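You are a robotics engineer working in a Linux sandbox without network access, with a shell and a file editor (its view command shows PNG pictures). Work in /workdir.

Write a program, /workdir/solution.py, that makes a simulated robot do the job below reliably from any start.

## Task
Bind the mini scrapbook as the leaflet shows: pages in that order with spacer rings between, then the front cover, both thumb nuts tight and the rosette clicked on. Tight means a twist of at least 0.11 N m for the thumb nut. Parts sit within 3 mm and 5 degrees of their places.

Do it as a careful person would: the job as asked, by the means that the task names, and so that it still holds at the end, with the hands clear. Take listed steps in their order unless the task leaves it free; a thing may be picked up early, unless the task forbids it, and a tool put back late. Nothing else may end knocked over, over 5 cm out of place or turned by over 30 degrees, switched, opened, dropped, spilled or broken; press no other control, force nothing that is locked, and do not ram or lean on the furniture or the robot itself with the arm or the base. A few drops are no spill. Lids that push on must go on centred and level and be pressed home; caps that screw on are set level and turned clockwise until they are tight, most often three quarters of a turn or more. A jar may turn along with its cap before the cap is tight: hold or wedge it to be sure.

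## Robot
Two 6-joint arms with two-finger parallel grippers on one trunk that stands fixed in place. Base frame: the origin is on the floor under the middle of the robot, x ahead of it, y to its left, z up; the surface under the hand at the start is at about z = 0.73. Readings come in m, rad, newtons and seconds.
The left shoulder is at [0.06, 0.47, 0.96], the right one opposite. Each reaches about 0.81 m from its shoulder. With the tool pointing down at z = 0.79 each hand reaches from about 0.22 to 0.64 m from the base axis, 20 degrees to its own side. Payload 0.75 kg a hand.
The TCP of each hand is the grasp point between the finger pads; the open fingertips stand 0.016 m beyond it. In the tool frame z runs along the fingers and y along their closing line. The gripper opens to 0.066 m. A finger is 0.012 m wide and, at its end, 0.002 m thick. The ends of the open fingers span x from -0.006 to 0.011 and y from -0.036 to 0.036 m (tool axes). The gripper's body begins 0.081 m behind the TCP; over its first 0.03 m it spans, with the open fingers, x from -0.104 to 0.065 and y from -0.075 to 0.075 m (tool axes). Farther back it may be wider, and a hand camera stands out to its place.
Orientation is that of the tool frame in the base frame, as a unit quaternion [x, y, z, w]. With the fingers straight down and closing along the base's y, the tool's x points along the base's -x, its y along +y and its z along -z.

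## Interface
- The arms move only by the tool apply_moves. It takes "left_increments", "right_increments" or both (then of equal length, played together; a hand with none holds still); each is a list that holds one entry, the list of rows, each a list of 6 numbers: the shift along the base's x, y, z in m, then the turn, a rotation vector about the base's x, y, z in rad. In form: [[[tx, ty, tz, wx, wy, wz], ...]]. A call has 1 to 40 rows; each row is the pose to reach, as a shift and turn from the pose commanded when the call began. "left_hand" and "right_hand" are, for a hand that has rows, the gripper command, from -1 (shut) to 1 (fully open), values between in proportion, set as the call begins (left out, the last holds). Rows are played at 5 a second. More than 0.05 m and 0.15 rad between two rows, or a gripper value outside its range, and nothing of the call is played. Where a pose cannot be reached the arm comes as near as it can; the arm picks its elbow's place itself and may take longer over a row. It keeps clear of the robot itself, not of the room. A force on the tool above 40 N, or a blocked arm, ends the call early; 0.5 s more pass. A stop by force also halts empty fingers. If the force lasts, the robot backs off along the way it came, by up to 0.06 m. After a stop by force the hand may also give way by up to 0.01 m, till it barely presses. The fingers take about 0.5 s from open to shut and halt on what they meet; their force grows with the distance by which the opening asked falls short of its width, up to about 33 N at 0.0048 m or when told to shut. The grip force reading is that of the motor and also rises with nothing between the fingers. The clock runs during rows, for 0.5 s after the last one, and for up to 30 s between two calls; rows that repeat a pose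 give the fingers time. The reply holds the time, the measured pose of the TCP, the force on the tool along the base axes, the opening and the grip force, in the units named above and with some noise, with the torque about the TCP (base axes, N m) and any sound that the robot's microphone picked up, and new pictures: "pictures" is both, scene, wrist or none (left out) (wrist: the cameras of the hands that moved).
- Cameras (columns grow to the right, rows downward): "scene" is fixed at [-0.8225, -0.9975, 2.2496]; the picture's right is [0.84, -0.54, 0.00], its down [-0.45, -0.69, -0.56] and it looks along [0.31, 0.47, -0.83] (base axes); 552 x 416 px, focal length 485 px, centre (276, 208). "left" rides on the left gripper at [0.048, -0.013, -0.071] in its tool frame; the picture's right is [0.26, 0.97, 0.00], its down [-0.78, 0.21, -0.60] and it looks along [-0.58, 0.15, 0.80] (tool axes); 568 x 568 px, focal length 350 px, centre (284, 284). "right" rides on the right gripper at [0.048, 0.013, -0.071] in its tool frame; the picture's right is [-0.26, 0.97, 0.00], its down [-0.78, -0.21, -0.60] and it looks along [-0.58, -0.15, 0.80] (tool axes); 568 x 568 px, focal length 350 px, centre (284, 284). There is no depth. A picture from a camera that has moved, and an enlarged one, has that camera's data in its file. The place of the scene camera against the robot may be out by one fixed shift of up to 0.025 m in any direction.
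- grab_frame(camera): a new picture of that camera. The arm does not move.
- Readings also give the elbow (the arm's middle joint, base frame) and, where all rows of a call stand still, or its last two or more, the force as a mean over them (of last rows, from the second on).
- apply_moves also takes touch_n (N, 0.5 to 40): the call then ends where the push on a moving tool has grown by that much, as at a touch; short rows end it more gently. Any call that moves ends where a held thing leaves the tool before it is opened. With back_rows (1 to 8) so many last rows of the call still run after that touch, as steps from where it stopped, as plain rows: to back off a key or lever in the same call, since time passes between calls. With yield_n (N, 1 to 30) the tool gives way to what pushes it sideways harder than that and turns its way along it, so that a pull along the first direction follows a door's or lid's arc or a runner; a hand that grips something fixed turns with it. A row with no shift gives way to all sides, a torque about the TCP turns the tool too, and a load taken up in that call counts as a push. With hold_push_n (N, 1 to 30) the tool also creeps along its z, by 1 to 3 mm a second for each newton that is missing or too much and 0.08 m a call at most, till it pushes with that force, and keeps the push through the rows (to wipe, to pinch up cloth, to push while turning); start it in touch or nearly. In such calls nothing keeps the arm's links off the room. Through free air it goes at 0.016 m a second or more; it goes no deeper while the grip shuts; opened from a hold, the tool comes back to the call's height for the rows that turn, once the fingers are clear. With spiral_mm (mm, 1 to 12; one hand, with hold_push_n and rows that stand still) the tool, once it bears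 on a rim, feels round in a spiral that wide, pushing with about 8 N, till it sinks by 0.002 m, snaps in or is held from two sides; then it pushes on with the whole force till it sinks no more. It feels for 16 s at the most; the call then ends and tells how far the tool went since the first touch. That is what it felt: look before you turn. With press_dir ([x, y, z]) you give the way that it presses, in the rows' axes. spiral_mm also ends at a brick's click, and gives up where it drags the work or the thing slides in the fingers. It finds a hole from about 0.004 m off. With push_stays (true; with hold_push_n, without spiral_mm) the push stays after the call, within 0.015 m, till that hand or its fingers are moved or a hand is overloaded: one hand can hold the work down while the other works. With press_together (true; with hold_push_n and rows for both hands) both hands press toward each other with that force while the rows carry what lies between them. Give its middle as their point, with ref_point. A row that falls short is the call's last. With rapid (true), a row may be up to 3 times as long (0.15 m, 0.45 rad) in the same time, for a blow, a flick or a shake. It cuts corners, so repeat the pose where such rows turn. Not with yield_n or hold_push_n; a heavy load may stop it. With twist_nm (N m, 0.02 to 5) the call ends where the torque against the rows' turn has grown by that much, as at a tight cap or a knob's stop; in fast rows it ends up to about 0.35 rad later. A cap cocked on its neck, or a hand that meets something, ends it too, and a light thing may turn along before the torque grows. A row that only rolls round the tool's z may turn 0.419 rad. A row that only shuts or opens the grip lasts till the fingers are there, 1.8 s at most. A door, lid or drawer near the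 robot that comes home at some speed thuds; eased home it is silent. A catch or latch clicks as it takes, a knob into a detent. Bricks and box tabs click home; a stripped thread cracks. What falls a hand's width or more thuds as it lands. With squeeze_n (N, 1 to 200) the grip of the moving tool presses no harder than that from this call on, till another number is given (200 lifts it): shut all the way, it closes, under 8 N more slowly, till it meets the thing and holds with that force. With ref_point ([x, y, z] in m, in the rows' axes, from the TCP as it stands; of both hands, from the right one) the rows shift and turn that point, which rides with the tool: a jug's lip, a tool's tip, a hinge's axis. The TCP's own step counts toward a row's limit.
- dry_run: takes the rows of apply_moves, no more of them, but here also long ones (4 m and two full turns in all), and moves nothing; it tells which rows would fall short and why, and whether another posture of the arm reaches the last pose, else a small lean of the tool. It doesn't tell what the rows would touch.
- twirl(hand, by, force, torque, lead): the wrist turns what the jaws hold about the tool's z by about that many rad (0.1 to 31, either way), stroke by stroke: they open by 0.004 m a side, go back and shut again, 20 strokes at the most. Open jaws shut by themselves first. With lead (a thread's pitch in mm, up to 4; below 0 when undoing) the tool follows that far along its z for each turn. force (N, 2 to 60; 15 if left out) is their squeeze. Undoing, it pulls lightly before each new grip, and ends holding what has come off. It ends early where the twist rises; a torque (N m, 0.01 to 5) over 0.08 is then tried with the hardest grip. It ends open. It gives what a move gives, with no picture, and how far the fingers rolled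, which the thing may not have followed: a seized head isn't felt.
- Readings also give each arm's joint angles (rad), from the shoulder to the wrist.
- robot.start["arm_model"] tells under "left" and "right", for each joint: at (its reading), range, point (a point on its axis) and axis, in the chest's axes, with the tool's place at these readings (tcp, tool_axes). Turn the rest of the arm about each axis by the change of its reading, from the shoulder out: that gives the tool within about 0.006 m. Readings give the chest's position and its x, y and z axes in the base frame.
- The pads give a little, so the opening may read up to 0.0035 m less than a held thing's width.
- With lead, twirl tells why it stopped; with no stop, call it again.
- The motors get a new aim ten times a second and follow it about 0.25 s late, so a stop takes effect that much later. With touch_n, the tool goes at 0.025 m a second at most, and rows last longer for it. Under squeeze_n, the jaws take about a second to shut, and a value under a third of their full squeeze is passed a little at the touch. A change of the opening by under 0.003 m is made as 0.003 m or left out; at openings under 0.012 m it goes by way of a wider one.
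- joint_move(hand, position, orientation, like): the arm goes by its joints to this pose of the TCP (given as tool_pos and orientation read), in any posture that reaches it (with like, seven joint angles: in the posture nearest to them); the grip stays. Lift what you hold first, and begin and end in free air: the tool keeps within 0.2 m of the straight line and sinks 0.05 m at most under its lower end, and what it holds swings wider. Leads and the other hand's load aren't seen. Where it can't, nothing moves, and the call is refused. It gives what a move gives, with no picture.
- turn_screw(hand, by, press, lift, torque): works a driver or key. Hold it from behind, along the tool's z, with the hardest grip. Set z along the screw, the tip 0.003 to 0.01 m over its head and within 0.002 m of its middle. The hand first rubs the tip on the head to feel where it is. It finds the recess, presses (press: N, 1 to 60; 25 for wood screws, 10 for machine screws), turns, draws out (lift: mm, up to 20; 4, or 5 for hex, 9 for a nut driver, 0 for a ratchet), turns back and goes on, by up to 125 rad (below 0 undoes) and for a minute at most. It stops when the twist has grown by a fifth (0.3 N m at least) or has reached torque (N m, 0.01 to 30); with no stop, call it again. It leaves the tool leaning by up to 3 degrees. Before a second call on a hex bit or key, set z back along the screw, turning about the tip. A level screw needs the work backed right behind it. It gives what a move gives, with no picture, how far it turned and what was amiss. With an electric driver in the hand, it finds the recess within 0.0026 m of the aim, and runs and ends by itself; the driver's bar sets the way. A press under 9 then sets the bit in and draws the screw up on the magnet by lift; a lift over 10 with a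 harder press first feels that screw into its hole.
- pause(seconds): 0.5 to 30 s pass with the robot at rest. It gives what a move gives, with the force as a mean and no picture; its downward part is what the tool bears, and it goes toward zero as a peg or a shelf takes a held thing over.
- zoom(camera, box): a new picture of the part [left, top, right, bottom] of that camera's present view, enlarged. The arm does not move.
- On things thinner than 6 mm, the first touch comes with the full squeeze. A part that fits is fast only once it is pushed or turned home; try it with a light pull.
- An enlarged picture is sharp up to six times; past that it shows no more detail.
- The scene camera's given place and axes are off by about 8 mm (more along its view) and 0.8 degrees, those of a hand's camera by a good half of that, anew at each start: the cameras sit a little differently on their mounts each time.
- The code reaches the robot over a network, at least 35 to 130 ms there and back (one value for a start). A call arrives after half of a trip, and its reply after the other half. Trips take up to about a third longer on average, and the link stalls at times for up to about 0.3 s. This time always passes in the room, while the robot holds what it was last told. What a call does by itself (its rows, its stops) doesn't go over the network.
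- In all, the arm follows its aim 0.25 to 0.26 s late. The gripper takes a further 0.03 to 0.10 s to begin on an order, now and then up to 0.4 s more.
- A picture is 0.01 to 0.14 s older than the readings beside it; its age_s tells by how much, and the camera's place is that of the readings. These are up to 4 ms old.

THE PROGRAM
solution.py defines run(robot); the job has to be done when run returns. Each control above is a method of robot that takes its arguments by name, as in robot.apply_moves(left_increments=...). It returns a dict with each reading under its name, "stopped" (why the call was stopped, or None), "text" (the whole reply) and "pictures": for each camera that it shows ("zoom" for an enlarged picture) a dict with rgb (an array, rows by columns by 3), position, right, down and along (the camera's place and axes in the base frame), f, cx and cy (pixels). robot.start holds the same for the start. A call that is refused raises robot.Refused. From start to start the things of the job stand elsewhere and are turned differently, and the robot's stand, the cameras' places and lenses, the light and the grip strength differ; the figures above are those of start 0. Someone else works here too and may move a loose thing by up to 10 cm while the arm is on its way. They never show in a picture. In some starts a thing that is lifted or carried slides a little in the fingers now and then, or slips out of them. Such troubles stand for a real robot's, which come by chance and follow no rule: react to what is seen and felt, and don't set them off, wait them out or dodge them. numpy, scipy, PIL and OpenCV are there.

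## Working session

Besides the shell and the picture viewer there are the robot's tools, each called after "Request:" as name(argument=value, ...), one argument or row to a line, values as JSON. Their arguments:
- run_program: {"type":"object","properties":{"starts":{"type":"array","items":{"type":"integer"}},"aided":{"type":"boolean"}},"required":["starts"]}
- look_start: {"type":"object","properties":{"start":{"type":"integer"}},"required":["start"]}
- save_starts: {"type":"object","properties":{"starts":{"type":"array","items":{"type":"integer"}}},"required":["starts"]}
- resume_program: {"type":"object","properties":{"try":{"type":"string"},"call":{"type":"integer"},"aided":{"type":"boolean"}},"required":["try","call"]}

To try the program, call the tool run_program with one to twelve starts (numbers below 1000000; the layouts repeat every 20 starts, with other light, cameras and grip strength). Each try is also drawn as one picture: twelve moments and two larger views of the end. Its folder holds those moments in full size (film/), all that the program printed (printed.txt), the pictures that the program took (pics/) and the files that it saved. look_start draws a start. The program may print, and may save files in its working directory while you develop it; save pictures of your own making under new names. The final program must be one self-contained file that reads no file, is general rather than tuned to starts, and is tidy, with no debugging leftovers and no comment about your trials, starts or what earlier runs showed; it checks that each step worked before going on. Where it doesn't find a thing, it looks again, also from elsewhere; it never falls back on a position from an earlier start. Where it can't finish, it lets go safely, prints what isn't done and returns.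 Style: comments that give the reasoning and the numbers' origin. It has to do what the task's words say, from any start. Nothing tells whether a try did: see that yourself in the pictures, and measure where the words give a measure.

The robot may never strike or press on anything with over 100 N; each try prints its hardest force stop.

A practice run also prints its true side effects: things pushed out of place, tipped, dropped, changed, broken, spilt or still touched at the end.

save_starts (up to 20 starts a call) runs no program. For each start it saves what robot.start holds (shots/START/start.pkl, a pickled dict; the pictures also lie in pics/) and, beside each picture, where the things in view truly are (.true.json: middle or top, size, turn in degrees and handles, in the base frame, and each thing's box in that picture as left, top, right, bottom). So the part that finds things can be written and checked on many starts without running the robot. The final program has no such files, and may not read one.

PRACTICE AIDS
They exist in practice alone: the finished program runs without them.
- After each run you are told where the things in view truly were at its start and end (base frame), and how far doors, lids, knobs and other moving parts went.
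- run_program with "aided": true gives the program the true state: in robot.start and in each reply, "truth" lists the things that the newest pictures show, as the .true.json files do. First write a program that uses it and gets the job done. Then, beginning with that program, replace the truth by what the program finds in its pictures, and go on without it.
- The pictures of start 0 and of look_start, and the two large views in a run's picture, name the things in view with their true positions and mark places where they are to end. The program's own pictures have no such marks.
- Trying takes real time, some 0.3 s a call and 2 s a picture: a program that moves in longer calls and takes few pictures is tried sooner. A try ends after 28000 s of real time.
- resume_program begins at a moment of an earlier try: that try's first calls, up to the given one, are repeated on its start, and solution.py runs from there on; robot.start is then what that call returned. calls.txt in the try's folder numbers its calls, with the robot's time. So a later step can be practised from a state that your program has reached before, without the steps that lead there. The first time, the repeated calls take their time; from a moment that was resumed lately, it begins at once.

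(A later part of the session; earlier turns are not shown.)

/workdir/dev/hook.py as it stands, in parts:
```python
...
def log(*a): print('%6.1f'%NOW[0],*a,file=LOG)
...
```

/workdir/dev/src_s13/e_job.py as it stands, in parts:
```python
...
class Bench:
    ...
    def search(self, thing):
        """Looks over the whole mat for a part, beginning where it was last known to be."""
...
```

```bash
cd /workdir && awk '/> run_down/{n++} n==1' runs/055_start1008/log.txt | grep -E "back |turn |> stance|desc" | tail -42 | sed 's/\[(.*//' | cut -c1-120; echo ......; awk '/> screw/{n++} n==1' runs/055_start1008/log.txt | grep -E " back |turn |> stance|TEXT|DROOP" | sed 's/\[(.*//' | cut -c1-120 | head -60
```

```text
 645.5  back -0.8 -1.1 z0.5 az 118 lean 12 w 27.9 g 0 tw 0.02 e [ -3 -21   9  13  -4 -16] 
 648.1 turn -0.8 -0.5 z-2.2 az -19 lean 12 w 16.1 g 26 tw 0.01 e [  6 -20  29 -12 -10  23] 
 650.4  back -1.0 -1.5 z-3.7 az 118 lean 11 w 27.9 g 0 tw 0.01 e [ -4 -28   8  16   5 -15] 
 653.0 turn -1.1 -0.9 z-3.7 az -19 lean 12 w 15.8 g 25 tw -0.02 e [  4 -22  26 -10 -10  19] 
 655.4  back 3.7 1.6 z-5.5 az 119 lean 12 w 27.9 g 0 tw -0.05 e [ -7 -30   2   2   9  -8] 
 657.6 turn 1.8 1.9 z1.2 az -19 lean 12 w 27.9 g 0 tw -0.00 e [  6 -34  33 -12 -19  20] 
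 659.8  back -2.8 -0.0 z-4.3 az 118 lean 10 w 27.9 g 0 tw 0.04 e [ -4 -36   6  13   4 -16] 
 662.4 turn -1.4 -1.4 z-2.5 az -19 lean 11 w 15.8 g 25 tw -0.03 e [  2 -30  32 -16 -15  20] 
 664.6  back -1.6 0.0 z-5.0 az 118 lean 11 w 27.9 g 0 tw -0.01 e [ -3 -37   3  10   9 -13] 
 667.2 turn -1.8 -1.5 z-1.7 az -19 lean 11 w 15.8 g 25 tw 0.03 e [  2 -29  30 -21 -17  28] 
 669.5  back -1.6 0.9 z-4.7 az 118 lean 11 w 27.9 g 0 tw 0.03 e [ -2 -43  12   9  -4 -13] 
 672.4 turn -0.4 -0.6 z-4.8 az -19 lean 12 w 15.8 g 25 tw 0.03 e [  0 -32  22  -9 -11  12] 
 674.6  back -0.6 -0.5 z-3.4 az 118 lean 11 w 27.9 g 0 tw 0.05 e [ -3 -45  16  10  -1 -16] 
 677.4 turn 0.5 -0.6 z-2.9 az -19 lean 12 w 15.8 g 25 tw 0.05 e [  4 -37  35 -17 -21  16] 
 679.6  back -0.6 0.1 z-5.0 az 118 lean 10 w 27.9 g 0 tw 0.02 e [ -5 -43   4  15  10 -17] 
 682.4 turn -0.8 -1.1 z-2.2 az -19 lean 12 w 16.1 g 25 tw -0.02 e [  2 -39  37 -16 -28  17] 
 684.8  back 0.5 2.4 z-5.5 az 118 lean 11 w 27.9 g 0 tw -0.00 e [ -6 -47   7  10   0  -8] 
 687.1 turn 5.1 1.6 z2.0 az -19 lean 13 w 27.9 g 0 tw 0.03 e [  5 -50  37  -9 -25  15] 
 689.4  back -1.2 -1.3 z-3.3 az 118 lean 12 w 27.9 g 0 tw -0.00 e [ -3 -53  20  11  -3 -12] 
 692.2 turn 1.2 -0.4 z-3.1 az -19 lean 13 w 16.1 g 25 tw 0.01 e [  4 -42  32 -18 -20  18] 
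 694.5  back -1.3 0.8 z-5.1 az 118 lean 11 w 27.9 g 0 tw -0.03 e [ -3 -45  -2  12   8  -7] 
 697.0 turn 6.0 2.0 z1.1 az -19 lean 14 w 27.9 g 0 tw 0.03 e [  5 -53  34  -6 -23  17] 
 699.4  back -0.3 1.1 z-4.8 az 107 lean 7 w 27.9 g 0 tw 0.00 e [ -4 -51  10   9  -7  -6] 
 701.7 turn -1.4 -1.0 z-3.3 az -7 lean 8 w 15.8 g 26 tw 0.06 e [ -1 -41  26 -10 -18  15] 
 703.8  back -0.4 -0.1 z-5.2 az 107 lean 8 w 27.9 g 0 tw 0.00 e [ -4 -52  11  11  -4 -11] 
 705.8 turn 4.8 0.6 z-1.4 az -7 lean 9 w 27.9 g 0 tw -0.04 e [  5 -55  30  -9 -19  19] 
 707.8  back 1.9 0.6 z-5.1 az 107 lean 8 w 27.9 g 0 tw 0.03 e [ -8 -48   2  14   6 -17] 
 709.8 turn 4.4 -1.0 z-1.3 az -7 lean 9 w 27.9 g 0 tw -0.05 e [  7 -48  16 -11 -15  23] 
 711.8  back -1.6 -0.4 z-2.9 az 107 lean 8 w 27.9 g 0 tw 0.02 e [ -3 -44   3  10  -1 -11] 
 714.0 turn -0.4 -1.0 z-1.7 az -7 lean 8 w 17.0 g 25 tw -0.05 e [ -1 -34  19 -12 -13  18] 
 716.2  back 0.0 -0.6 z-4.1 az 107 lean 8 w 27.9 g 0 tw -0.02 e [ -4 -50  11   9  -2  -5] 
 718.4 turn 0.4 -0.9 z-3.2 az -7 lean 8 w 16.1 g 24 tw -0.05 e [  1 -39  23 -15 -14  23] 
 720.5  back -0.4 -1.3 z-0.8 az 107 lean 8 w 27.9 g 0 tw -0.03 e [ -4 -43   8  14  -1 -14] 
 722.7 turn 1.6 -0.4 z0.2 az -7 lean 9 w 17.0 g 25 tw -0.01 e [  1 -37  31 -10 -20  19] 
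 724.7  back -0.6 -1.0 z-3.9 az 107 lean 8 w 27.9 g 0 tw 0.02 e [ -2 -49   9   9   1 -10] 
 727.0 turn 0.3 -0.6 z-3.6 az -8 lean 8 w 15.8 g 25 tw -0.01 e [  2 -40  24 -13 -14  12] 
 729.0  back -0.2 -1.0 z-4.4 az 107 lean 8 w 27.9 g 0 tw 0.03 e [ -2 -51  11   8   1  -9] 
 731.3 turn 0.2 -0.9 z-3.9 az -8 lean 9 w 17.0 g 25 tw -0.04 e [  1 -41  26 -10 -17  12] 
 733.4  back 0.1 -0.3 z-3.9 az 107 lean 7 w 27.9 g 0 tw 0.02 e [ -3 -50  11   9   0 -11] 
 735.5 turn 1.5 -0.0 z-3.7 az -7 lean 9 w 15.8 g 25 tw -0.03 e [  4 -41  27 -14 -20  21] 
 737.6  back -0.3 0.5 z-4.9 az 107 lean 7 w 27.9 g 0 tw 0.02 e [ -4 -51   9  11  -1 -12] 
 739.8 turn 0.2 0.0 z-2.4 az -7 lean 8 w 17.0 g 25 tw -0.02 e [  3 -37  23 -14 -20  22] 
......
 908.2 > stance right thumb nut
 918.3  back 3.3 -3.0 z18.9 az 76 lean 6 w 27.0 g 0 tw -0.01 e [ -1 -32  28   5 -17  -2] 
 922.5 turn 5.6 0.5 z10.6 az 7 lean 8 w 27.0 g 0 tw -0.00 e [  4 -47  30  -2 -17  12] 
 924.7  back -0.3 0.3 z-5.5 az 76 lean 5 w 26.7 g 0 tw -0.01 e [ -3 -48  16   8  -2  -6] 
 929.3 turn 2.8 -0.7 z-3.4 az 7 lean 7 w 27.0 g 0 tw 0.03 e [  4 -49  24  -3 -11  11] 
 931.6  back -1.0 1.8 z-5.4 az 76 lean 5 w 26.7 g 0 tw -0.03 e [ -4 -50   9   6   0  -6] 
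 936.6 turn 0.4 -2.3 z-3.3 az 7 lean 7 w 27.0 g 0 tw -0.01 e [  3 -53  22  -2 -21  10] 
 938.8  back -2.1 0.0 z-5.1 az 75 lean 5 w 27.0 g 0 tw 0.01 e [ -2 -53  14   7  -9  -6] 
 943.0 turn 1.9 -1.6 z-2.5 az 7 lean 7 w 27.0 g 0 tw 0.02 e [  3 -53  22  -5 -17  10] 
 944.0 > stance right thumb nut
 957.8  back 2.3 -1.5 z12.2 az 76 lean 7 w 27.9 g 0 tw 0.00 e [ -3 -22   9   8  -9  -5] 
 962.4 turn 7.0 2.6 z11.0 az 7 lean 10 w 27.9 g 0 tw 0.03 e [  4 -32  24  -3 -18  12] 
 964.9  back 1.8 -0.5 z1.1 az 76 lean 7 w 27.9 g 0 tw 0.01 e [ -4 -33  19   9 -10  -2] 
 969.5 turn 1.3 -0.0 z0.9 az 7 lean 9 w 17.0 g 25 tw 0.01 e [  2 -21  25  -2 -19  12] 
 971.7  back -0.8 -0.9 z-5.1 az 81 lean 7 w 27.9 g 0 tw 0.00 e [ -1 -42  17   9  -8  -9] 
 975.1 turn 3.3 0.1 z-4.5 az 13 lean 9 w 27.9 g 0 tw 0.01 e [  3 -39  11  -2  -8  12] 
 977.4  back 0.2 0.5 z-0.4 az 81 lean 7 w 27.9 g 0 tw -0.01 e [ -3 -42  23   9 -16  -7] 
 982.8 turn 0.4 0.1 z-0.7 az 13 lean 8 w 15.8 g 25 tw 0.00 e [  3 -30  29  -5 -20  13] 
 985.2  back 0.9 -0.2 z0.3 az 87 lean 8 w 27.9 g 0 tw -0.04 e [ -3 -37  13   9  -3  -7] 
 989.5 TEXT stopped in row 10 (right hand): the torque grew by the amount asked; the commanded pose is now the measured 
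 990.3 turn -1.0 0.7 z0.0 az 50 lean 6 w 16.7 g 25 tw 0.02 e [  0 -15  -7   0   1   1] 
 991.5  back -0.1 1.3 z-0.1 az 64 lean 6 w 27.9 g 0 tw -0.03 e [ -3 -34   6   3 -14 -11] 
 994.3 TEXT stopped in row 6 (right hand): the torque grew by the amount asked; the commanded pose is now the measured o
 995.1 turn -0.7 0.8 z0.1 az 44 lean 6 w 15.8 g 25 tw -0.00 e [  0 -15  -6   0   0   0] 
 996.7  back -0.6 1.1 z0.0 az 64 lean 6 w 27.9 g 0 tw -0.01 e [ -5 -25 -11   7   7 -10] 
 999.5 TEXT stopped in row 6 (right hand): the torque grew by the amount asked; the commanded pose is now the measured o
1000.3 turn -2.5 0.6 z-0.7 az 42 lean 6 w 15.8 g 25 tw -0.02 e [  0 -16  -6   0   0   3] 
1001.7  back -0.7 0.5 z1.9 az 64 lean 7 w 27.9 g 0 tw 0.02 e [ -2 -21 -13   1   4  -6] 
1004.1 turn -0.7 -0.2 z0.3 az 41 lean 7 w 15.8 g 25 tw 0.08 e [  2  -9 -10  -4  10  12] 
1005.7  back -0.7 -0.4 z3.6 az 69 lean 7 w 27.9 g 0 tw -0.01 e [  0 -16 -15  -1   3   0] 
1007.7 turn -0.7 -0.2 z3.1 az 46 lean 6 w 16.1 g 25 tw -0.00 e [  2 -11   6  -6  -8   3] 
1008.9  back 1.4 0.1 z3.4 az 52 lean 7 w 27.9 g 0 tw -0.04 e [ -2 -18 -13   3  -2  -7] 
1011.1 TEXT stopped in row 6 (right hand): the torque grew by the amount asked; the commanded pose is now the measured o
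1011.9 turn 1.2 0.3 z3.5 az 36 lean 7 w 15.8 g 24 tw 0.01 e [  0 -16  -5   0   0   4] 
1014.7    r see back cover 0.00 [-0. -0.  0.] 0.0
```

```bash
cd /workdir && cat > dev/t77.py <<'E'
import glob,re,collections,sys,numpy as np
pat=re.compile(r'(back|turn) (\S+) (\S+) z(\S+) az (\S+) lean (\S+) w (\S+) g (\S+) tw (\S+) e \[(.*?)\]')
for f in sorted(sum((glob.glob('/workdir/runs/%s_start*/log.txt'%r) for r in sys.argv[1:]),[])):
    segs=[]; side=''
    for l in open(f):
        if '> run_down' in l or '> screw' in l: segs.append([l.split()[2][:3],'',[]])
        if '> stance' in l and segs: segs[-1][1]=l.split()[3][0]
        m=pat.search(l)
        if m and m[1]=='back': segs[-1][2].append([float(m[4]),float(m[6]),*map(int,m[10].split())])
    s=int(f.split('start')[1].split('/')[0])
    print(f.split('/')[-2],'L%d'%(s%20),' | '.join('%s %s n%d lean%d sh %d/%d el %d z %.0f'%(k,a,len(v),np.min(np.array(v)[:,1]),np.median(np.array(v)[:,3]),np.min(np.array(v)[:,3]),np.median(np.array(v)[:,4]),np.median(np.array(v)[:,0])) for k,a,v in segs if v))
E
python3 dev/t77.py 043 049 054 055
```

```text
043_start280 L0 run l n23 lean17 sh -8/-16 el -21 z 0 | run l n22 lean6 sh -17/-23 el -13 z -1 | scr l n6 lean13 sh -14/-17 el -10 z -0 | scr l n7 lean5 sh -11/-18 el -7 z 4
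043_start281 L1 run r n15 lean6 sh -15/-18 el 0 z 0 | run r n15 lean3 sh -15/-17 el -3 z 1 | scr r n10 lean4 sh -29/-36 el 1 z -1 | scr r n7 lean3 sh -14/-16 el -7 z 1
043_start282 L2 run l n16 lean4 sh -11/-21 el -13 z 2 | run l n15 lean4 sh -11/-16 el -8 z 0 | scr l n10 lean2 sh -17/-20 el -11 z -0 | scr l n7 lean3 sh -13/-16 el -7 z 0
043_start283 L3 run l n15 lean4 sh -15/-21 el -5 z 0 | run l n15 lean4 sh -12/-18 el -10 z 0 | scr l n8 lean3 sh -13/-17 el -10 z 0 | scr l n7 lean3 sh -16/-17 el -6 z -0
043_start284 L4 run r n16 lean7 sh -11/-15 el -6 z 1 | run r n15 lean4 sh -12/-16 el -13 z 0 | scr r n7 lean4 sh -11/-14 el -12 z 2 | scr r n7 lean3 sh -16/-20 el -5 z -0
043_start286 L6 run r n31 lean23 sh -5/-13 el -14 z 1 | run r n25 lean19 sh -5/-9 el -18 z 1 | scr r n7 lean23 sh -11/-15 el -11 z -1 | scr r n7 lean17 sh -13/-19 el -12 z -1
043_start287 L7 run l n15 lean5 sh -10/-14 el -17 z 0 | run l n16 lean5 sh -10/-15 el -15 z 0 | scr l n10 lean3 sh -15/-19 el -14 z -0 | scr l n6 lean3 sh -12/-19 el -8 z 1
043_start289 L9 run r n32 lean22 sh -13/-18 el 5 z 1 | run r n22 lean22 sh -15/-21 el 7 z 1 | scr r n8 lean22 sh -13/-21 el -2 z 1 | scr r n7 lean18 sh -9/-18 el -10 z 2
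043_start290 L10 
043_start295 L15 run l n31 lean24 sh 3/-7 el -22 z 1 | run l n29 lean16 sh 0/-9 el -22 z 0 | scr l n22 lean22 sh -11/-18 el -14 z -0 | scr l n5 lean18 sh -13/-16 el -7 z -1
043_start296 L16 run r n30 lean22 sh -20/-24 el -4 z -0 | run r n22 lean22 sh -21/-26 el 0 z 0 | scr r n8 lean23 sh -12/-20 el -11 z 2 | scr r n7 lean17 sh -15/-17 el -9 z 1
043_start298 L18 run l n15 lean6 sh -20/-26 el 4 z 0 | run l n15 lean3 sh -18/-24 el 3 z 1 | scr l n6 lean5 sh -20/-24 el -5 z -1 | scr l n6 lean3 sh -14/-15 el -7 z 1
049_start290 L10 run r n23 lean22 sh -24/-33 el 2 z -1 | run r n18 lean9 sh -30/-35 el 1 z -2 | scr r n8 lean14 sh -25/-33 el -8 z -0 | scr r n8 lean10 sh -19/-23 el -12 z 2
049_start311 L11 run r n18 lean7 sh -19/-25 el 2 z 0 | run r n15 lean3 sh -20/-21 el 2 z 0 | scr r n8 lean5 sh -17/-21 el -8 z -1 | scr r n7 lean3 sh -15/-16 el -8 z -0
049_start324 L4 run r n19 lean7 sh -6/-16 el -21 z 1 | run r n15 lean4 sh -12/-16 el -14 z -0 | scr r n6 lean5 sh -14/-17 el -13 z 2 | scr r n8 lean2 sh -14/-15 el -9 z 1
049_start356 L16 run r n30 lean23 sh -14/-19 el -4 z 1 | run r n22 lean23 sh -11/-18 el -1 z 2 | scr r n7 lean23 sh -12/-24 el -8 z 1 | scr r n9 lean17 sh -15/-17 el -11 z -1
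049_start359 L19 run r n18 lean8 sh 1/-11 el -28 z 1 | run r n16 lean6 sh 1/-13 el -25 z 2 | scr r n9 lean5 sh -12/-17 el -10 z 0 | scr r n10 lean3 sh -15/-17 el -11 z -0
049_start360 L0 run l n22 lean18 sh -5/-15 el -21 z 1 | run l n18 lean5 sh -14/-20 el -14 z -1 | scr l n7 lean13 sh -11/-13 el -13 z 0 | scr l n6 lean5 sh -12/-18 el -5 z 3
049_start362 L2 run l n15 lean4 sh -13/-16 el -16 z 0 | run l n15 lean4 sh -12/-16 el -12 z 0 | scr l n7 lean3 sh -14/-17 el -14 z 2 | scr l n7 lean3 sh -14/-15 el -9 z 1
049_start365 L5 run l n15 lean5 sh -18/-23 el 0 z 0 | run l n15 lean2 sh -21/-26 el 1 z -1 | scr l n6 lean3 sh -17/-23 el -4 z 0 | scr l n6 lean2 sh -15/-17 el -8 z 1
049_start367 L7 run l n15 lean4 sh -11/-17 el -10 z 0 | run l n15 lean4 sh -11/-19 el -8 z 1 | scr l n7 lean3 sh -15/-18 el -12 z 0 | scr l n6 lean3 sh -11/-15 el -7 z 1
049_start382 L2 run l n15 lean4 sh -16/-21 el -4 z -0 | run l n15 lean4 sh -15/-17 el -8 z 0 | scr l n7 lean3 sh -19/-26 el -10 z -1 | scr l n6 lean3 sh -14/-16 el -7 z 1
049_start386 L6 run r n30 lean23 sh -9/-18 el -10 z 0 | run r n23 lean23 sh -10/-14 el -15 z 1 | scr r n8 lean23 sh -9/-16 el -10 z 1 | scr r n8 lean17 sh -15/-18 el -3 z -0
049_start393 L13 run l n15 lean5 sh -17/-20 el 7 z 1 | run l n15 lean3 sh -13/-16 el 0 z 1 | scr l n7 lean3 sh -17/-20 el 0 z -0 | scr l n6 lean3 sh -11/-14 el -11 z -1
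054_start1003 L3 run l n15 lean4 sh -12/-15 el -9 z 1 | run l n15 lean4 sh -10/-16 el -12 z 0 | scr l n6 lean4 sh -10/-17 el -12 z 0 | scr l n6 lean3 sh -16/-18 el -9 z 0
054_start1006 L6 run r n37 lean22 sh -16/-21 el -1 z 0 | run r n23 lean23 sh -17/-21 el 4 z 1 | scr r n13 lean22 sh -19/-32 el -14 z -2 | scr r n6 lean17 sh -14/-17 el -11 z 0
054_start1008 L8 run r n18 lean7 sh -14/-18 el -6 z 1 | run r n15 lean3 sh -18/-22 el -4 z -1 | scr r n6 lean5 sh -17/-19 el -4 z -0 | scr r n5 lean3 sh -15/-18 el -12 z 1
054_start1009 L9 run r n31 lean22 sh -11/-19 el -7 z 1 | run r n23 lean23 sh -11/-17 el -1 z 1 | scr r n6 lean22 sh -11/-21 el -8 z 2 | scr r n6 lean16 sh -13/-15 el -8 z -1
054_start448 L8 run r n17 lean8 sh -13/-21 el -7 z 0 | run r n15 lean3 sh -18/-22 el -5 z 0 | scr r n6 lean5 sh -15/-20 el -7 z 1 | scr r n6 lean3 sh -13/-17 el -11 z 0
054_start456 L16 run r n32 lean23 sh -12/-18 el -10 z -0 | run r n30 lean18 sh -12/-18 el -9 z 0 | scr r n6 lean23 sh -14/-16 el -10 z 1 | scr r n7 lean17 sh -12/-20 el -8 z 2
055_start1008 L8 run r n21 lean7 sh -45/-53 el 9 z -4 | run r n17 lean2 sh -42/-46 el 8 z -2 | scr r n14 lean5 sh -33/-53 el 11 z 0 | scr r n12 lean2 sh -16/-18 el -11 z 0
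055_start1010 L10 run r n22 lean22 sh -22/-26 el 2 z 0 | run r n19 lean9 sh -25/-30 el -4 z -2 | scr r n12 lean15 sh -17/-22 el -9 z 3 | scr r n8 lean8 sh -17/-21 el -13 z 2
055_start461 L1 run r n17 lean5 sh -17/-22 el -2 z 1 | run r n15 lean3 sh -15/-19 el -5 z 0 | scr r n6 lean5 sh -18/-20 el -4 z -1 | scr r n8 lean2 sh -13/-16 el -8 z 2
055_start464 L4 run r n17 lean9 sh -11/-16 el -11 z 1 | run r n15 lean4 sh -12/-15 el -12 z 1 | scr r n8 lean5 sh -17/-21 el -11 z 2 | scr r n11 lean2 sh -16/-19 el -7 z -1
055_start466 L6 run r n30 lean22 sh -14/-19 el -5 z 1 | run r n28 lean17 sh -17/-22 el -8 z -0 | scr r n13 lean21 sh -18/-26 el -11 z 1 | scr r n8 lean18 sh -15/-20 el -7 z 1
055_start467 L7 run l n15 lean5 sh -7/-14 el -14 z 1 | run l n15 lean5 sh -7/-14 el -11 z 1 | scr l n8 lean3 sh -12/-18 el -10 z 0 | scr l n6 lean2 sh -14/-16 el -7 z 3
055_start469 L9 run r n31 lean22 sh -9/-15 el -1 z 1 | run r n23 lean23 sh -10/-17 el 2 z 1 | scr r n8 lean22 sh -11/-15 el -6 z -1 | scr r n7 lean17 sh -14/-18 el -6 z 3
055_start472 L12 run l n15 lean5 sh -21/-27 el 16 z 1 | run l n15 lean3 sh -18/-22 el 9 z 1 | scr l n9 lean2 sh -25/-35 el 3 z 2 | scr l n7 lean3 sh -13/-17 el -7 z -1
055_start475 L15 run l n31 lean23 sh -2/-10 el -12 z 1 | run l n23 lean24 sh -3/-11 el -10 z 1 | scr l n6 lean24 sh -5/-10 el -15 z -1 | scr l n6 lean16 sh -11/-16 el -2 z 4
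055_start476 L16 run r n30 lean23 sh -7/-13 el -9 z 1 | run r n23 lean19 sh -9/-16 el -6 z 2 | scr r n6 lean23 sh -10/-19 el -12 z 4 | scr r n10 lean17 sh -14/-17 el -8 z -1
055_start478 L18 run l n15 lean6 sh -19/-21 el 6 z 1 | run l n15 lean3 sh -20/-23 el 3 z 0 | scr l n7 lean4 sh -21/-26 el -1 z 1 | scr l n7 lean2 sh -16/-17 el -6 z 0
055_start479 L19 run r n15 lean6 sh -10/-21 el -6 z 1 | run r n15 lean5 sh -10/-13 el -6 z 1 | scr r n6 lean5 sh -8/-20 el -12 z 1 | scr r n7 lean3 sh -15/-17 el -9 z 2
```

```bash
cd /workdir && for d in runs/055_*; do echo "$d $(sed -n '/> square/,/< square/p' $d/log.txt | grep -c BOOK) $(sed -n '/> square/,/< square/p' $d/log.txt | grep MOVE | tail -1 | sed 's/.*MOVE//; s/|0 / /g; s/pad.*//')"; sed -n '/> square/,/< square/p' $d/log.txt | grep BOOK | awk 'NR%2==1' | sed 's/.*pad//' | tr '\n' ' '; echo; done; grep -E "TRUTH|> (square|screw|mount)|< square" runs/055_start464/log.txt | tail -12 | cut -c1-300;  grep -E "TRUTH|> (square|screw|mount)|< square" runs/055_start479/log.txt | tail -12 | cut -c1-300
```

```text
runs/055_start1008 10  755:428,-75|-90 764:428,-74|-91 773:428,-74|-91 778:428,-75|-91 782:428,-74|-91 791:428,-74|-91 799:428,-75|-91 
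 [44.7 10.3 49.3]  [45.2 12.  41.7]  [44.9 10.5 31.5]  [44.2 10.8 21. ]  [45.4 12.  14.9] 
runs/055_start1010 30  755:478,-75|-90 764:477,-74|-91 773:478,-75|-89 778:478,-75|-90 782:478,-74|-89 791:477,-75|-90 799:477,-75|-90 
 [44.8 10.2 47.9]  [44.7 10.  38.6]  [44. 10. 31.]  [44.7 10.8 22.4]  [44.5 10.7 13.6]  [44.5 10.8 49.1]  [43.6  9.6 41.1]  [43.7 10.2 31.9]  [45.6 11.8 24.6]  [43.9 10.1 13.4]  [44.4 11.1 49.7]  [43.3 10.2 39.3]  [43.9  9.9 32.6]  [45.4 11.1 24.8]  [44.9  9.9 14.2] 
runs/055_start461 10  755:428,-75|-90 764:427,-74|-90 773:427,-74|-90 778:428,-75|-89 782:427,-74|-89 791:427,-74|-90 799:428,-75|-90 
 [44.  10.1 49.5]  [44.2  9.7 39.3]  [44.4 10.7 32.7]  [44.4 10.9 23.7]  [44.2  9.9 13.3] 
runs/055_start464 10  755:428,-75|-90 764:427,-75|-92 773:426,-75|-92 778:428,-75|-90 782:427,-75|-91 791:426,-75|-91 799:428,-76|-90 
 [45.9 10.6 51.7]  [42.7  8.8 38. ]  [42.9  9.3 30.6]  [42.   8.3 19.8]  [44.1 10.7 14.7] 
runs/055_start466 30  755:528,-75|-91 764:528,-74|-90 773:528,-74|-90 778:528,-75|-90 782:528,-74|-90 791:528,-74|-90 799:528,-75|-90 
 [44.6  9.9 49.4]  [44.9 10.4 41.2]  [43.4  9.9 28.5]  [45.4 11.1 24.7]  [44.9 10.4 11.6]  [43.1  9.8 48.8]  [45.2 10.8 41.2]  [45.5 10.4 32.4]  [43.9 10.3 21.7]  [43.4  9.1 14.4]  [44.   8.5 46.9]  [45.2 10.7 40.9]  [44.7 10.2 30.9]  [44.3 10.2 22.2]  [44.7  9.7 13.1] 
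runs/055_start467 20  755:428,-24|-89 764:428,-23|-89 773:428,-23|-89 778:428,-24|-89 782:427,-23|-89 791:428,-24|-89 799:428,-24|-89 
 [44.8  9.6 48.4]  [44.4 11.9 39.3]  [45.2 11.2 33. ]  [45.1 11.9 23.5]  [44.5 10.5 13.5]  [44.1  9.8 48.6]  [44.5 11.4 42.3]  [44.2 11.  30.5]  [44.2 10.1 22.6]  [44.9 10.4 13.7] 
runs/055_start469 10  755:528,-75|-91 764:528,-74|-91 773:528,-74|-91 778:528,-75|-90 782:528,-74|-90 791:529,-74|-88 799:529,-75|-88 
 [43.4  9.  47.3]  [44.8 10.6 41.4]  [44.   9.9 29.8]  [44.6 10.4 24.4]  [45.4 11.5 14.6] 
runs/055_start472 30  755:427,-23|-90 764:427,-23|-90 773:427,-23|-90 778:427,-24|-90 782:427,-23|-90 791:426,-23|-90 799:427,-24|-90 
 [44.2  9.7 51.1]  [46.2 13.  41.7]  [44.4  9.9 31.8]  [43.5  7.8 20.9]  [43.2  9.3 13.3]  [44.8 10.1 47.7]  [44.7 10.1 42.4]  [44.7 10.7 32.8]  [43.9 10.8 23.6]  [43.4 10.1 13.6]  [44.9  9.3 48. ]  [44.4  9.3 39.7]  [43.6 10.8 31.7]  [43.8  9.2 20.9]  [44.1 10.4 13.7] 
runs/055_start475 10  755:528,-24|-90 764:528,-23|-89 773:528,-24|-88 778:528,-25|-89 782:528,-24|-89 791:528,-24|-88 799:528,-24|-88 
 [44.3 10.3 48.9]  [44.7 10.9 42.7]  [45.3 10.6 32.4]  [44.6 10.1 21.7]  [44.8 11.1 13.1] 
runs/055_start476 10  755:528,-75|-90 764:526,-74|-91 773:526,-74|-91 778:528,-75|-89 782:527,-74|-89 791:528,-75|-89 799:529,-75|-87 
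 [43.7 10.4 49.2]  [44.6 10.5 39.4]  [44.7 10.7 33.2]  [44.  10.3 23.1]  [43.7 10.9 13.6] 
runs/055_start478 20  755:478,26|-90 764:477,27|-90 773:477,27|-90 778:478,26|-90 782:477,27|-90 791:477,27|-90 799:477,26|-90 
 [45.  10.6 49.4]  [44.9 10.2 40.2]  [45.  10.4 33.4]  [45.7 11.6 25.2]  [44.8 10.4 14.8]  [44.8 10.6 49.3]  [44.5 10.8 41.3]  [44.4  9.5 30.9]  [44.8  9.7 21.6]  [44.6 11.1 13.5] 
runs/055_start479 10  755:428,-75|-89 764:428,-74|-90 773:428,-75|-90 778:428,-75|-89 782:427,-74|-90 791:428,-74|-88 799:429,-75|-88 
 [44.9 10.6 49.7]  [44.9 11.  41.9]  [43.9  9.6 31.2]  [44.8 10.6 24.2]  [44.5 11.1 14.4] 
 824.9 TRUTH page(426,-75,782|-92|0) page(425,-75,791|-92|0) ring(409,-19,793|-133|1) cover(425,-75,800|-92|1) nut(409,-19,804|-85|0)
 872.9 TRUTH page(427,-75,764|-92|0) page(426,-75,773|-92|0) page(427,-75,782|-91|0) page(426,-75,791|-91|0) cover(428,-76,799|-90|0) nut(447,-19,804|-102|0)
 872.9 < square
 872.9 > screw thumb nut
 924.5 TRUTH page(428,-75,755|-91|0) page(427,-74,764|-92|0) page(426,-74,773|-93|0) page(427,-74,782|-92|0) page(426,-74,791|-92|0) cover(427,-75,799|-91|0) nut(410,-19,804|-86|0) nut(448,-19,804|55|0) cover(428,-75,778|-91|0)
 924.5 > screw thumb nut
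 988.0 TRUTH page(426,-74,764|-93|0) page(426,-74,782|-92|0) page(425,-74,791|-93|0) nut(410,-19,804|43|0)
 988.0 > mount rosette
1004.3 TRUTH rosette(426,-125,847|86|0)
1019.7 TRUTH page(425,-74,791|-92|0) rosette(427,-120,812|85|1)
1048.5 TRUTH rosette(425,-123,809|86|1)
1055.7 TRUTH rosette(426,-123,808|86|0)
 790.0 TRUTH page(427,-74,764|-90|0) page(425,-75,773|-91|0) page(425,-75,782|-91|0) page(425,-75,791|-91|0) cover(425,-75,799|-92|0) nut(408,-20,804|140|0)
 833.6 TRUTH page(428,-75,773|-90|0) page(428,-74,791|-88|0) cover(429,-75,799|-88|0) nut(408,-19,804|140|0)
 833.6 < square
 833.6 > screw thumb nut
 881.0 TRUTH page(427,-74,782|-91|0) page(427,-74,791|-89|0) cover(426,-75,799|-91|0) nut(446,-19,804|66|0) cover(427,-75,778|-90|0)
 881.0 > screw thumb nut
 927.1 TRUTH page(428,-75,755|-91|0) page(428,-74,764|-91|0) page(427,-75,773|-91|0) page(427,-74,782|-92|0) page(427,-74,791|-90|0) nut(447,-19,804|65|0) nut(409,-19,804|-60|0)
 927.1 > mount rosette
 942.9 TRUTH rosette(425,-126,848|85|0)
 956.8 TRUTH rosette(427,-121,812|85|2)
 960.4 TRUTH page(428,-75,764|-91|0) page(427,-75,782|-92|0) cover(426,-75,799|-92|0) rosette(424,-123,809|85|3) cover(428,-76,778|-90|0)
 967.4 TRUTH page(427,-75,764|-91|0) rosette(424,-123,808|85|0)
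```

```bash
cd /workdir && for d in runs/037_*/; do echo "== $d"; grep -E "> (square|screw)" $d/log.txt | cut -c1-30 | tr '\n' ' '; echo; sed -n '/> square/,/< square/p' $d/log.txt | grep -E "MOVE|BOOK" | sed 's/|0 / /g' | cut -c1-190 | awk 'NR==1||NR%2==0' | head -8; done
```

```text
== runs/037_start121/

== runs/037_start123/
 595.2 > screw thumb nut  754.1 > screw thumb nut  903.7 > square 
 906.0    MOVE 755:428,-25|-91 764:429,-24|-90 773:427,-24|-91 778:428,-25|-91 782:427,-24|-91 791:428,-24|-91 799:427,-24|-91 pad [-50.2 389.  159.4] lean 0
 909.8    MOVE 755:428,-25|-91 764:429,-24|-90 773:427,-24|-91 778:428,-25|-91 782:427,-24|-91 791:428,-24|-91 799:427,-24|-91 pad [45.4  6.5 83.3] lean 7
 925.5    BOOK 755:428,-25|-91 764:429,-24|-90 773:427,-24|-91 778:428,-25|-91 782:428,-24|-91 791:428,-24|-91 799:427,-24|-91 pad [44.8 10.3 49.3]
 933.4    BOOK 755:428,-25|-91 764:429,-24|-90 773:427,-24|-91 778:428,-25|-91 782:427,-24|-91 791:428,-24|-91 799:427,-24|-91 pad [44.8 10.1 41.8]
 937.0    BOOK 755:428,-25|-91 764:429,-24|-90 773:427,-24|-91 778:427,-25|-91 782:427,-24|-91 791:428,-24|-91 799:427,-24|-91 pad [45.  10.1 39.1]
 939.2    MOVE 755:428,-25|-91 764:429,-24|-90 773:427,-24|-91 778:428,-25|-91 782:427,-24|-91 791:428,-24|-91 799:427,-24|-91 pad [46.1  8.6 69.2] lean 8
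 942.4    MOVE 755:428,-25|-91 764:429,-24|-90 773:427,-24|-91 778:428,-25|-91 782:427,-24|-91 791:428,-24|-91 799:427,-24|-91 pad [47.   8.4 87. ] lean 8
 951.9    BOOK 755:428,-25|-91 764:429,-24|-90 773:427,-24|-91 778:428,-25|-91 782:428,-24|-91 791:428,-24|-91 799:427,-24|-91 pad [44.3 10.4 47.8]
== runs/037_start126/
 661.0 > screw thumb nut  874.0 > screw thumb nut 1047.9 > square 
1050.7    MOVE 755:528,-75|-90 764:529,-75|-89 773:528,-74|-89 778:528,-75|-89 782:527,-74|-89 791:529,-75|-87 799:530,-75|-87 pad [45.3 10.9 88.6] lean 21
1061.1    BOOK 756:527,-75|-89 765:528,-74|-88 774:528,-74|-89 778:527,-75|-89 782:527,-74|-89 791:528,-75|-87 799:529,-75|-87|1 pad [45.1 10.3 47.8]
1070.2    BOOK 755:528,-75|-90 764:529,-74|-89 773:528,-74|-89 778:528,-75|-89 782:527,-74|-89 791:529,-75|-87 799:530,-75|-87 pad [45.2 10.8 40.7]
1079.6    BOOK 755:528,-74|-90 764:529,-74|-89 773:529,-74|-89 778:528,-75|-89 782:528,-74|-89 791:529,-74|-88 799:530,-75|-87 pad [44.4 10.7 30.3]
1084.7    BOOK 755:527,-75|-90 764:528,-75|-89 773:528,-75|-89 778:527,-76|-90 782:527,-75|-89 791:528,-75|-88 799:530,-75|-87 pad [44.4  8.9 21.1]
1089.2    BOOK 755:527,-75|-90 764:528,-75|-89 773:528,-75|-89 778:527,-76|-90 782:527,-75|-89 791:528,-75|-88 799:529,-75|-87 pad [44.6  9.3 14.2]
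1091.4    MOVE 755:527,-75|-90 764:528,-75|-89 773:528,-75|-89 778:527,-76|-90 782:527,-75|-89 791:528,-75|-88 799:530,-76|-87 pad [43.5  9.1 47.2] lean 21
1095.1    MOVE 755:527,-75|-90 764:528,-75|-89 773:528,-75|-89 778:527,-76|-90 782:527,-75|-89 791:528,-75|-88 799:530,-76|-87 pad [43.9  7.8 84. ] lean 20
== runs/037_start135/
 641.2 > screw thumb nut  864.2 > screw thumb nut 1053.6 > square 
1056.1    MOVE 755:528,-25|-89 764:527,-24|-89 773:528,-24|-88 778:528,-25|-89 782:527,-24|-89 791:528,-24|-89 799:526,-25|-90 pad [-166.2  368.9  153.9] lean 0
1059.9    MOVE 755:528,-25|-89 764:527,-24|-89 773:528,-24|-88 778:528,-25|-89 782:527,-24|-89 791:528,-24|-89 799:526,-25|-90 pad [46.7  4.8 85.7] lean 32
1070.1    BOOK 755:528,-25|-89 764:527,-24|-89 773:528,-24|-88 778:528,-25|-89 782:528,-23|-89 791:528,-23|-89 799:526,-25|-90 pad [43.5 11.  50.1]
1079.7    BOOK 755:528,-25|-89 764:527,-23|-89 773:528,-24|-88 778:527,-25|-89 782:527,-23|-89 791:528,-23|-89 799:526,-25|-90 pad [43.3 10.  36.8]
1084.0    BOOK 755:528,-25|-90 764:527,-23|-90 773:528,-24|-89 778:527,-25|-90 782:527,-23|-90 791:527,-23|-90 799:526,-25|-90 pad [44.1  9.6 32.5]
1087.1    MOVE 755:528,-25|-90 764:527,-23|-90 773:528,-24|-89 778:527,-25|-90 782:527,-23|-90 791:527,-23|-90 799:526,-25|-90 pad [ 44.5 -52.2  97.4] lean 33
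1097.8    BOOK 755:528,-24|-90 764:527,-23|-90 773:528,-23|-89 778:528,-24|-90 782:528,-23|-90 791:528,-23|-90 799:526,-24|-91 pad [43.6 10.9 49.4]
1106.2    BOOK 755:528,-24|-90 764:527,-23|-90 773:528,-23|-89 778:527,-24|-90 782:527,-23|-90 791:528,-23|-90 799:526,-24|-91 pad [43.9 12.1 41.5]
== runs/037_start138/
 685.0 > screw thumb nut  843.3 > screw thumb nut  984.8 > square 
 987.4    MOVE 755:478,25|-90 764:476,26|-92 773:476,26|-91 778:477,25|-90 782:477,26|-91 791:477,26|-90 799:478,25|-89 pad [-104.1  360.8  156.8] lean 0
 991.5    MOVE 755:478,25|-90 764:476,26|-92 773:476,26|-91 778:477,25|-90 782:477,26|-91 791:477,26|-90 799:478,25|-89 pad [48.   8.5 93.4] lean 33
1003.1    BOOK 755:478,25|-90 764:476,25|-92 773:476,26|-91 778:477,25|-90 782:477,26|-91 791:477,26|-90 799:478,25|-89 pad [43.6 11.4 50.9]
1008.8    BOOK 755:478,25|-90 764:476,26|-92 773:476,26|-91 778:477,25|-90 782:477,26|-91 791:477,26|-90 799:477,25|-89 pad [43.7 10.2 38.8]
1013.6    BOOK 755:477,25|-90 764:476,26|-91 773:476,26|-91 778:477,25|-90 782:477,26|-91 791:477,26|-90 799:477,26|-89 pad [42.9  9.9 31.2]
1018.5    BOOK 755:478,25|-89 764:477,26|-91 773:477,26|-90 778:478,25|-89 782:477,26|-90 791:477,27|-89 799:478,26|-89 pad [43.5  9.5 24.5]
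1024.3    BOOK 755:478,25|-89 764:477,26|-91 773:477,26|-90 778:478,25|-89 782:477,26|-90 791:477,27|-89 799:478,26|-89 pad [43.6 10.  15.3]
1027.6    MOVE 755:478,25|-89 764:477,26|-91 773:477,26|-90 778:478,25|-89 782:477,26|-90 791:477,27|-89 799:478,26|-89 pad [ 43.6 -49.6  98.8] lean 34
== runs/037_start139/
 617.4 > screw thumb nut  771.9 > screw thumb nut  907.5 > square 
 910.0    MOVE 755:428,-76|-91 764:426,-75|-91 773:426,-75|-91 778:427,-76|-90 782:425,-75|-92 791:425,-75|-92 799:428,-75|-89 pad [43.1 10.2 86.6] lean 6
 917.7    MOVE 755:428,-76|-91 764:426,-75|-91 773:426,-75|-91 778:427,-76|-90 782:425,-75|-92 791:425,-75|-92 799:428,-75|-89 pad [44.1 11.  86.7] lean 6
 927.1    BOOK 755:427,-76|-91 764:426,-75|-91 773:426,-75|-91 778:427,-76|-90 782:424,-75|-92 791:425,-75|-91 799:428,-75|-88 pad [44.7  8.9 49.1]
 935.8    BOOK 755:428,-76|-91 764:427,-74|-91 773:426,-74|-90 778:428,-75|-90 782:425,-75|-92 791:425,-75|-91 799:429,-75|-88 pad [43.9  8.9 40.4]
 945.4    BOOK 755:428,-75|-90 764:427,-74|-90 773:427,-74|-90 778:428,-75|-90 782:425,-75|-92 791:426,-75|-91 799:429,-75|-88 pad [43.7  9.2 29.7]
 954.8    BOOK 755:428,-75|-90 764:427,-74|-91 773:427,-74|-90 778:428,-75|-90 782:425,-74|-92 791:426,-74|-91 799:429,-75|-88 pad [43.5 10.1 23.7]
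 960.1    BOOK 755:428,-75|-91 764:426,-74|-91 773:426,-74|-90 778:427,-75|-90 782:425,-74|-92 791:425,-74|-91 799:428,-75|-89 pad [44.7  9.8 12.8]
 963.2    MOVE 755:428,-75|-91 764:426,-74|-91 773:426,-74|-90 778:427,-75|-90 782:425,-74|-92 791:425,-74|-91 799:428,-75|-89 pad [ 44.2 -49.4  96.1] lean 6
```

```bash
cd /workdir && sed -n '/> square/,/< square/p' runs/055_start464/log.txt | grep -E "desc|BOOK|see" | sed 's/BOOK.*pad/BOOK/' | cut -c1-100 | head -60; grep -E "see (front|back)" runs/055_start{1010,466,472}/log.txt | tail -24 | cut -c1-120
```

```text
 829.4    r desc [ 0.2  1.2 36.9] 0.1 [0.7 2.  3. ] w 66.0 lead -3.5 []
 830.5    r desc [-1.6 -0.8 27.9] 0.0 [-3.9 -3.2  1.9] w 66.0 lead -6.5 []
 831.7    r desc [-0.3 -0.3 24.6] 0.1 [-0.1  1.1  4. ] w 66.0 lead -3.9 []
 832.9    r desc [ 0.7  0.6 15.4] 0.2 [2.6 3.6 3.8] w 66.0 lead -2.8 []
 833.7    r desc [ 0.9  0.5 11.7] 0.2 [2.8 4.2 4.2] w 66.0 lead -2.7 []
 834.5    r desc [ 0.9  0.7 10.4] 0.2 [3.5 3.1 4.2] w 66.0 lead -2.9 []
 835.2    r desc [-0.5 -0.5  7.8] 0.1 [3.2 3.7 2.3] w 66.0 lead -5.3 []
 835.2    r desc [-0.5 -0.5  7.8] 0.1 [3.2 3.7 2.3] w 66.0 lead -5.3 []
 836.1    r desc [-0.2 -0.7  5.8] 0.0 [-1.5 -1.3  2.3] w 66.0 lead -4.6 []
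 837.0    r desc [-0.2 -0.5  1.9] 0.0 [0.  1.2 4.3] w 66.0 lead -4.4 []
 837.8    r desc [-0.3 -0.6  0.8] 0.0 [-2.1 -1.5  2.8] w 66.0 lead -4.9 []
 839.6    BOOK [45.9 10.6 51.7]
 840.6    BOOK [45.8  9.8 50.7]
 840.6    r desc [ 1.  -0.8  8.5] -0.2 [4.3 3.6 2.9] w 66.0 lead -6.2 []
 841.4    r desc [0.6 0.8 8.2] -0.2 [1.8 2.9 3.5] w 66.0 lead -3.6 []
 842.2    r desc [0.3 0.5 5.2] -0.2 [3.9 2.6 3. ] w 66.0 lead -3.6 []
 843.0    r desc [-0.1  0.1  1.5] 0.0 [3.  3.2 3.7] w 66.0 lead -3.7 []
 843.8    r desc [-0.5  0.  -0.1] 0.0 [2.8 4.8 3.8] w 66.0 lead -4.1 []
 845.6    BOOK [42.7  8.8 38. ]
 846.8    BOOK [42.7  8.8 37.9]
 846.8    r desc [-2.1 -1.7  4.7] -0.1 [-1.9 -3.1  2.4] w 65.8 lead -8.4 []
 847.5    r desc [-0.3 -0.2  4.6] -0.0 [-4.5 -2.9  3.3] w 65.8 lead -6.9 []
 848.3    r desc [1.6 1.7 4.5] -0.1 [3.1 4.  4.4] w 65.8 lead -3.8 []
 849.1    r desc [1.6 1.2 3.1] -0.1 [2.7 3.9 4.2] w 65.8 lead -3.6 []
 849.9    r desc [-0.2 -0.6 -1.3] 0.2 [-6.5 -6.1  1.6] w 65.8 lead -6.8 []
 851.5    BOOK [42.9  9.3 30.6]
 852.7    BOOK [42.9  9.4 30.5]
 852.7    r desc [-1.9 -1.2  6.3] 0.2 [-2.3 -1.7  1.9] w 65.8 lead -8.3 []
 853.5    r desc [0.7 0.5 5.9] 0.1 [-0.6 -1.1  2.4] w 65.8 lead -6.6 []
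 854.5    r desc [1.5 1.6 5.5] 0.2 [2.8 3.5 3.4] w 65.8 lead -2.9 []
 855.3    r desc [1.5 1.1 3.9] 0.1 [-4.  -4.5  3.5] w 65.8 lead -2.5 []
 856.1    r desc [1.5 1.1 3.8] 0.1 [1.6 2.  5.4] w 65.8 lead -1.1 []
 856.9    r desc [1.4 1.  3.6] -0.1 [0.7 1.8 5.9] w 65.5 lead 0.1 []
 857.7    r desc [0.9 0.5 3.5] -0.4 [2.  1.9 7.2] w 65.5 lead 1.4 []
 858.5    r desc [-2.4 -2.3 -3.8] 0.1 [-1.2 -1.9  2.7] w 65.8 lead -4.8 []
 860.2    BOOK [42.   8.3 19.8]
 861.4    BOOK [41.5  8.3 19.4]
 861.4    r desc [-3.3 -2.3  4.2] 0.1 [-4.6 -4.3  2.3] w 66.0 lead -5.8 []
 862.2    r desc [-1.9 -2.5  2.5] 0.1 [-6.8 -7.   3.3] w 66.0 lead -6.2 []
 863.0    r desc [0.1 0.8 2.2] 0.1 [0.4 1.2 2.6] w 66.0 lead -5.7 []
 863.8    r desc [0.4 0.8 0.8] 0.3 [-2.8 -3.4  3.6] w 66.0 lead -5.7 []
 864.5    r desc [0.8 0.2 0.5] -0.2 [0.2 1.1 1.8] w 66.0 lead -5.6 []
 865.4    r desc [1.1 0.3 0.2] -0.2 [4.2 4.6 2.8] w 66.0 lead -5.7 []
 866.1    r desc [ 0.6  0.5 -0.1] -0.2 [-0.6 -2.1  2.5] w 66.0 lead -5.9 []
 867.0    r desc [-0.3  0.3 -0.3] 0.2 [-2.1 -3.2  1.6] w 66.0 lead -6.0 []
 868.6    BOOK [44.1 10.7 14.7]
 869.7    BOOK [44.3 10.3 14.5]
 872.9    r see front cover 0.83 [ 0.3  0.4 -1.3] 0.5
 872.9    r see back cover 0.00 [0. 0. 0.] 0.0
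runs/055_start472/log.txt: 566.9    l see back cover 0.96 [-0.5  0.   0.1] 0.1
runs/055_start472/log.txt: 575.4    l see back cover 0.84 [-0.8  0.1  0.1] 0.0
runs/055_start472/log.txt: 580.7    l see back cover 1.00 [-0.8 -0.2 -0. ] 0.1
runs/055_start472/log.txt: 583.3    l see front cover 0.91 [ 0.  -0.2  0. ] 0.2
runs/055_start472/log.txt: 589.8    l see front cover 0.93 [-0.7 -0.1 -0.3] 0.4
runs/055_start472/log.txt: 593.7    l see front cover 0.85 [-0.   0.1 -0. ] 0.2
runs/055_start472/log.txt: 593.7    l see back cover 0.88 [-0.1  0.3  0.2] 0.1
runs/055_start472/log.txt: 602.4    l see front cover 0.87 [-0.  -0.2 -0.1] 0.5
runs/055_start472/log.txt: 602.4    l see back cover 0.96 [-0.7  0.1  0.2] 0.0
runs/055_start472/log.txt: 609.3    l see front cover 0.88 [-0.6  0.7 -1.5] 0.4
runs/055_start472/log.txt: 609.3    l see back cover 0.88 [-0.8  0.6  0.3] 0.1
runs/055_start472/log.txt: 632.8    l see back cover 0.93 [-0.7  0.7  0.3] 0.1
runs/055_start472/log.txt: 643.0    l see back cover 0.93 [-0.5  0.2  0.3] 0.1
runs/055_start472/log.txt: 751.3    l see back cover 0.96 [-1.   0.6  0.2] 0.1
runs/055_start472/log.txt: 762.4    l see back cover 0.02 [-0.2 -0.3  0. ] 0.0
runs/055_start472/log.txt: 904.4    r see front cover 0.81 [-0.5  1.3 -1. ] 0.8
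runs/055_start472/log.txt: 904.4    r see back cover 0.00 [-0. -0.  0.] 0.0
runs/055_start472/log.txt: 941.8    r see front cover 0.85 [-0.   1.2 -1.2] 0.2
runs/055_start472/log.txt: 941.8    r see back cover 0.00 [-0.  0.  0.] 0.0
runs/055_start472/log.txt: 987.5    r see front cover 0.87 [-0.1  1.  -1.3] 0.2
runs/055_start472/log.txt: 987.5    r see back cover 0.00 [0. 0. 0.] 0.0
runs/055_start472/log.txt:1051.2    l see back cover 0.00 [-0.  0.  0.] 0.0
runs/055_start472/log.txt:1103.1    l see back cover 0.00 [ 0. -0. -0.] 0.0
runs/055_start472/log.txt:1149.7    r see back cover 0.00 [-0.  0.  0.] 0.0
```

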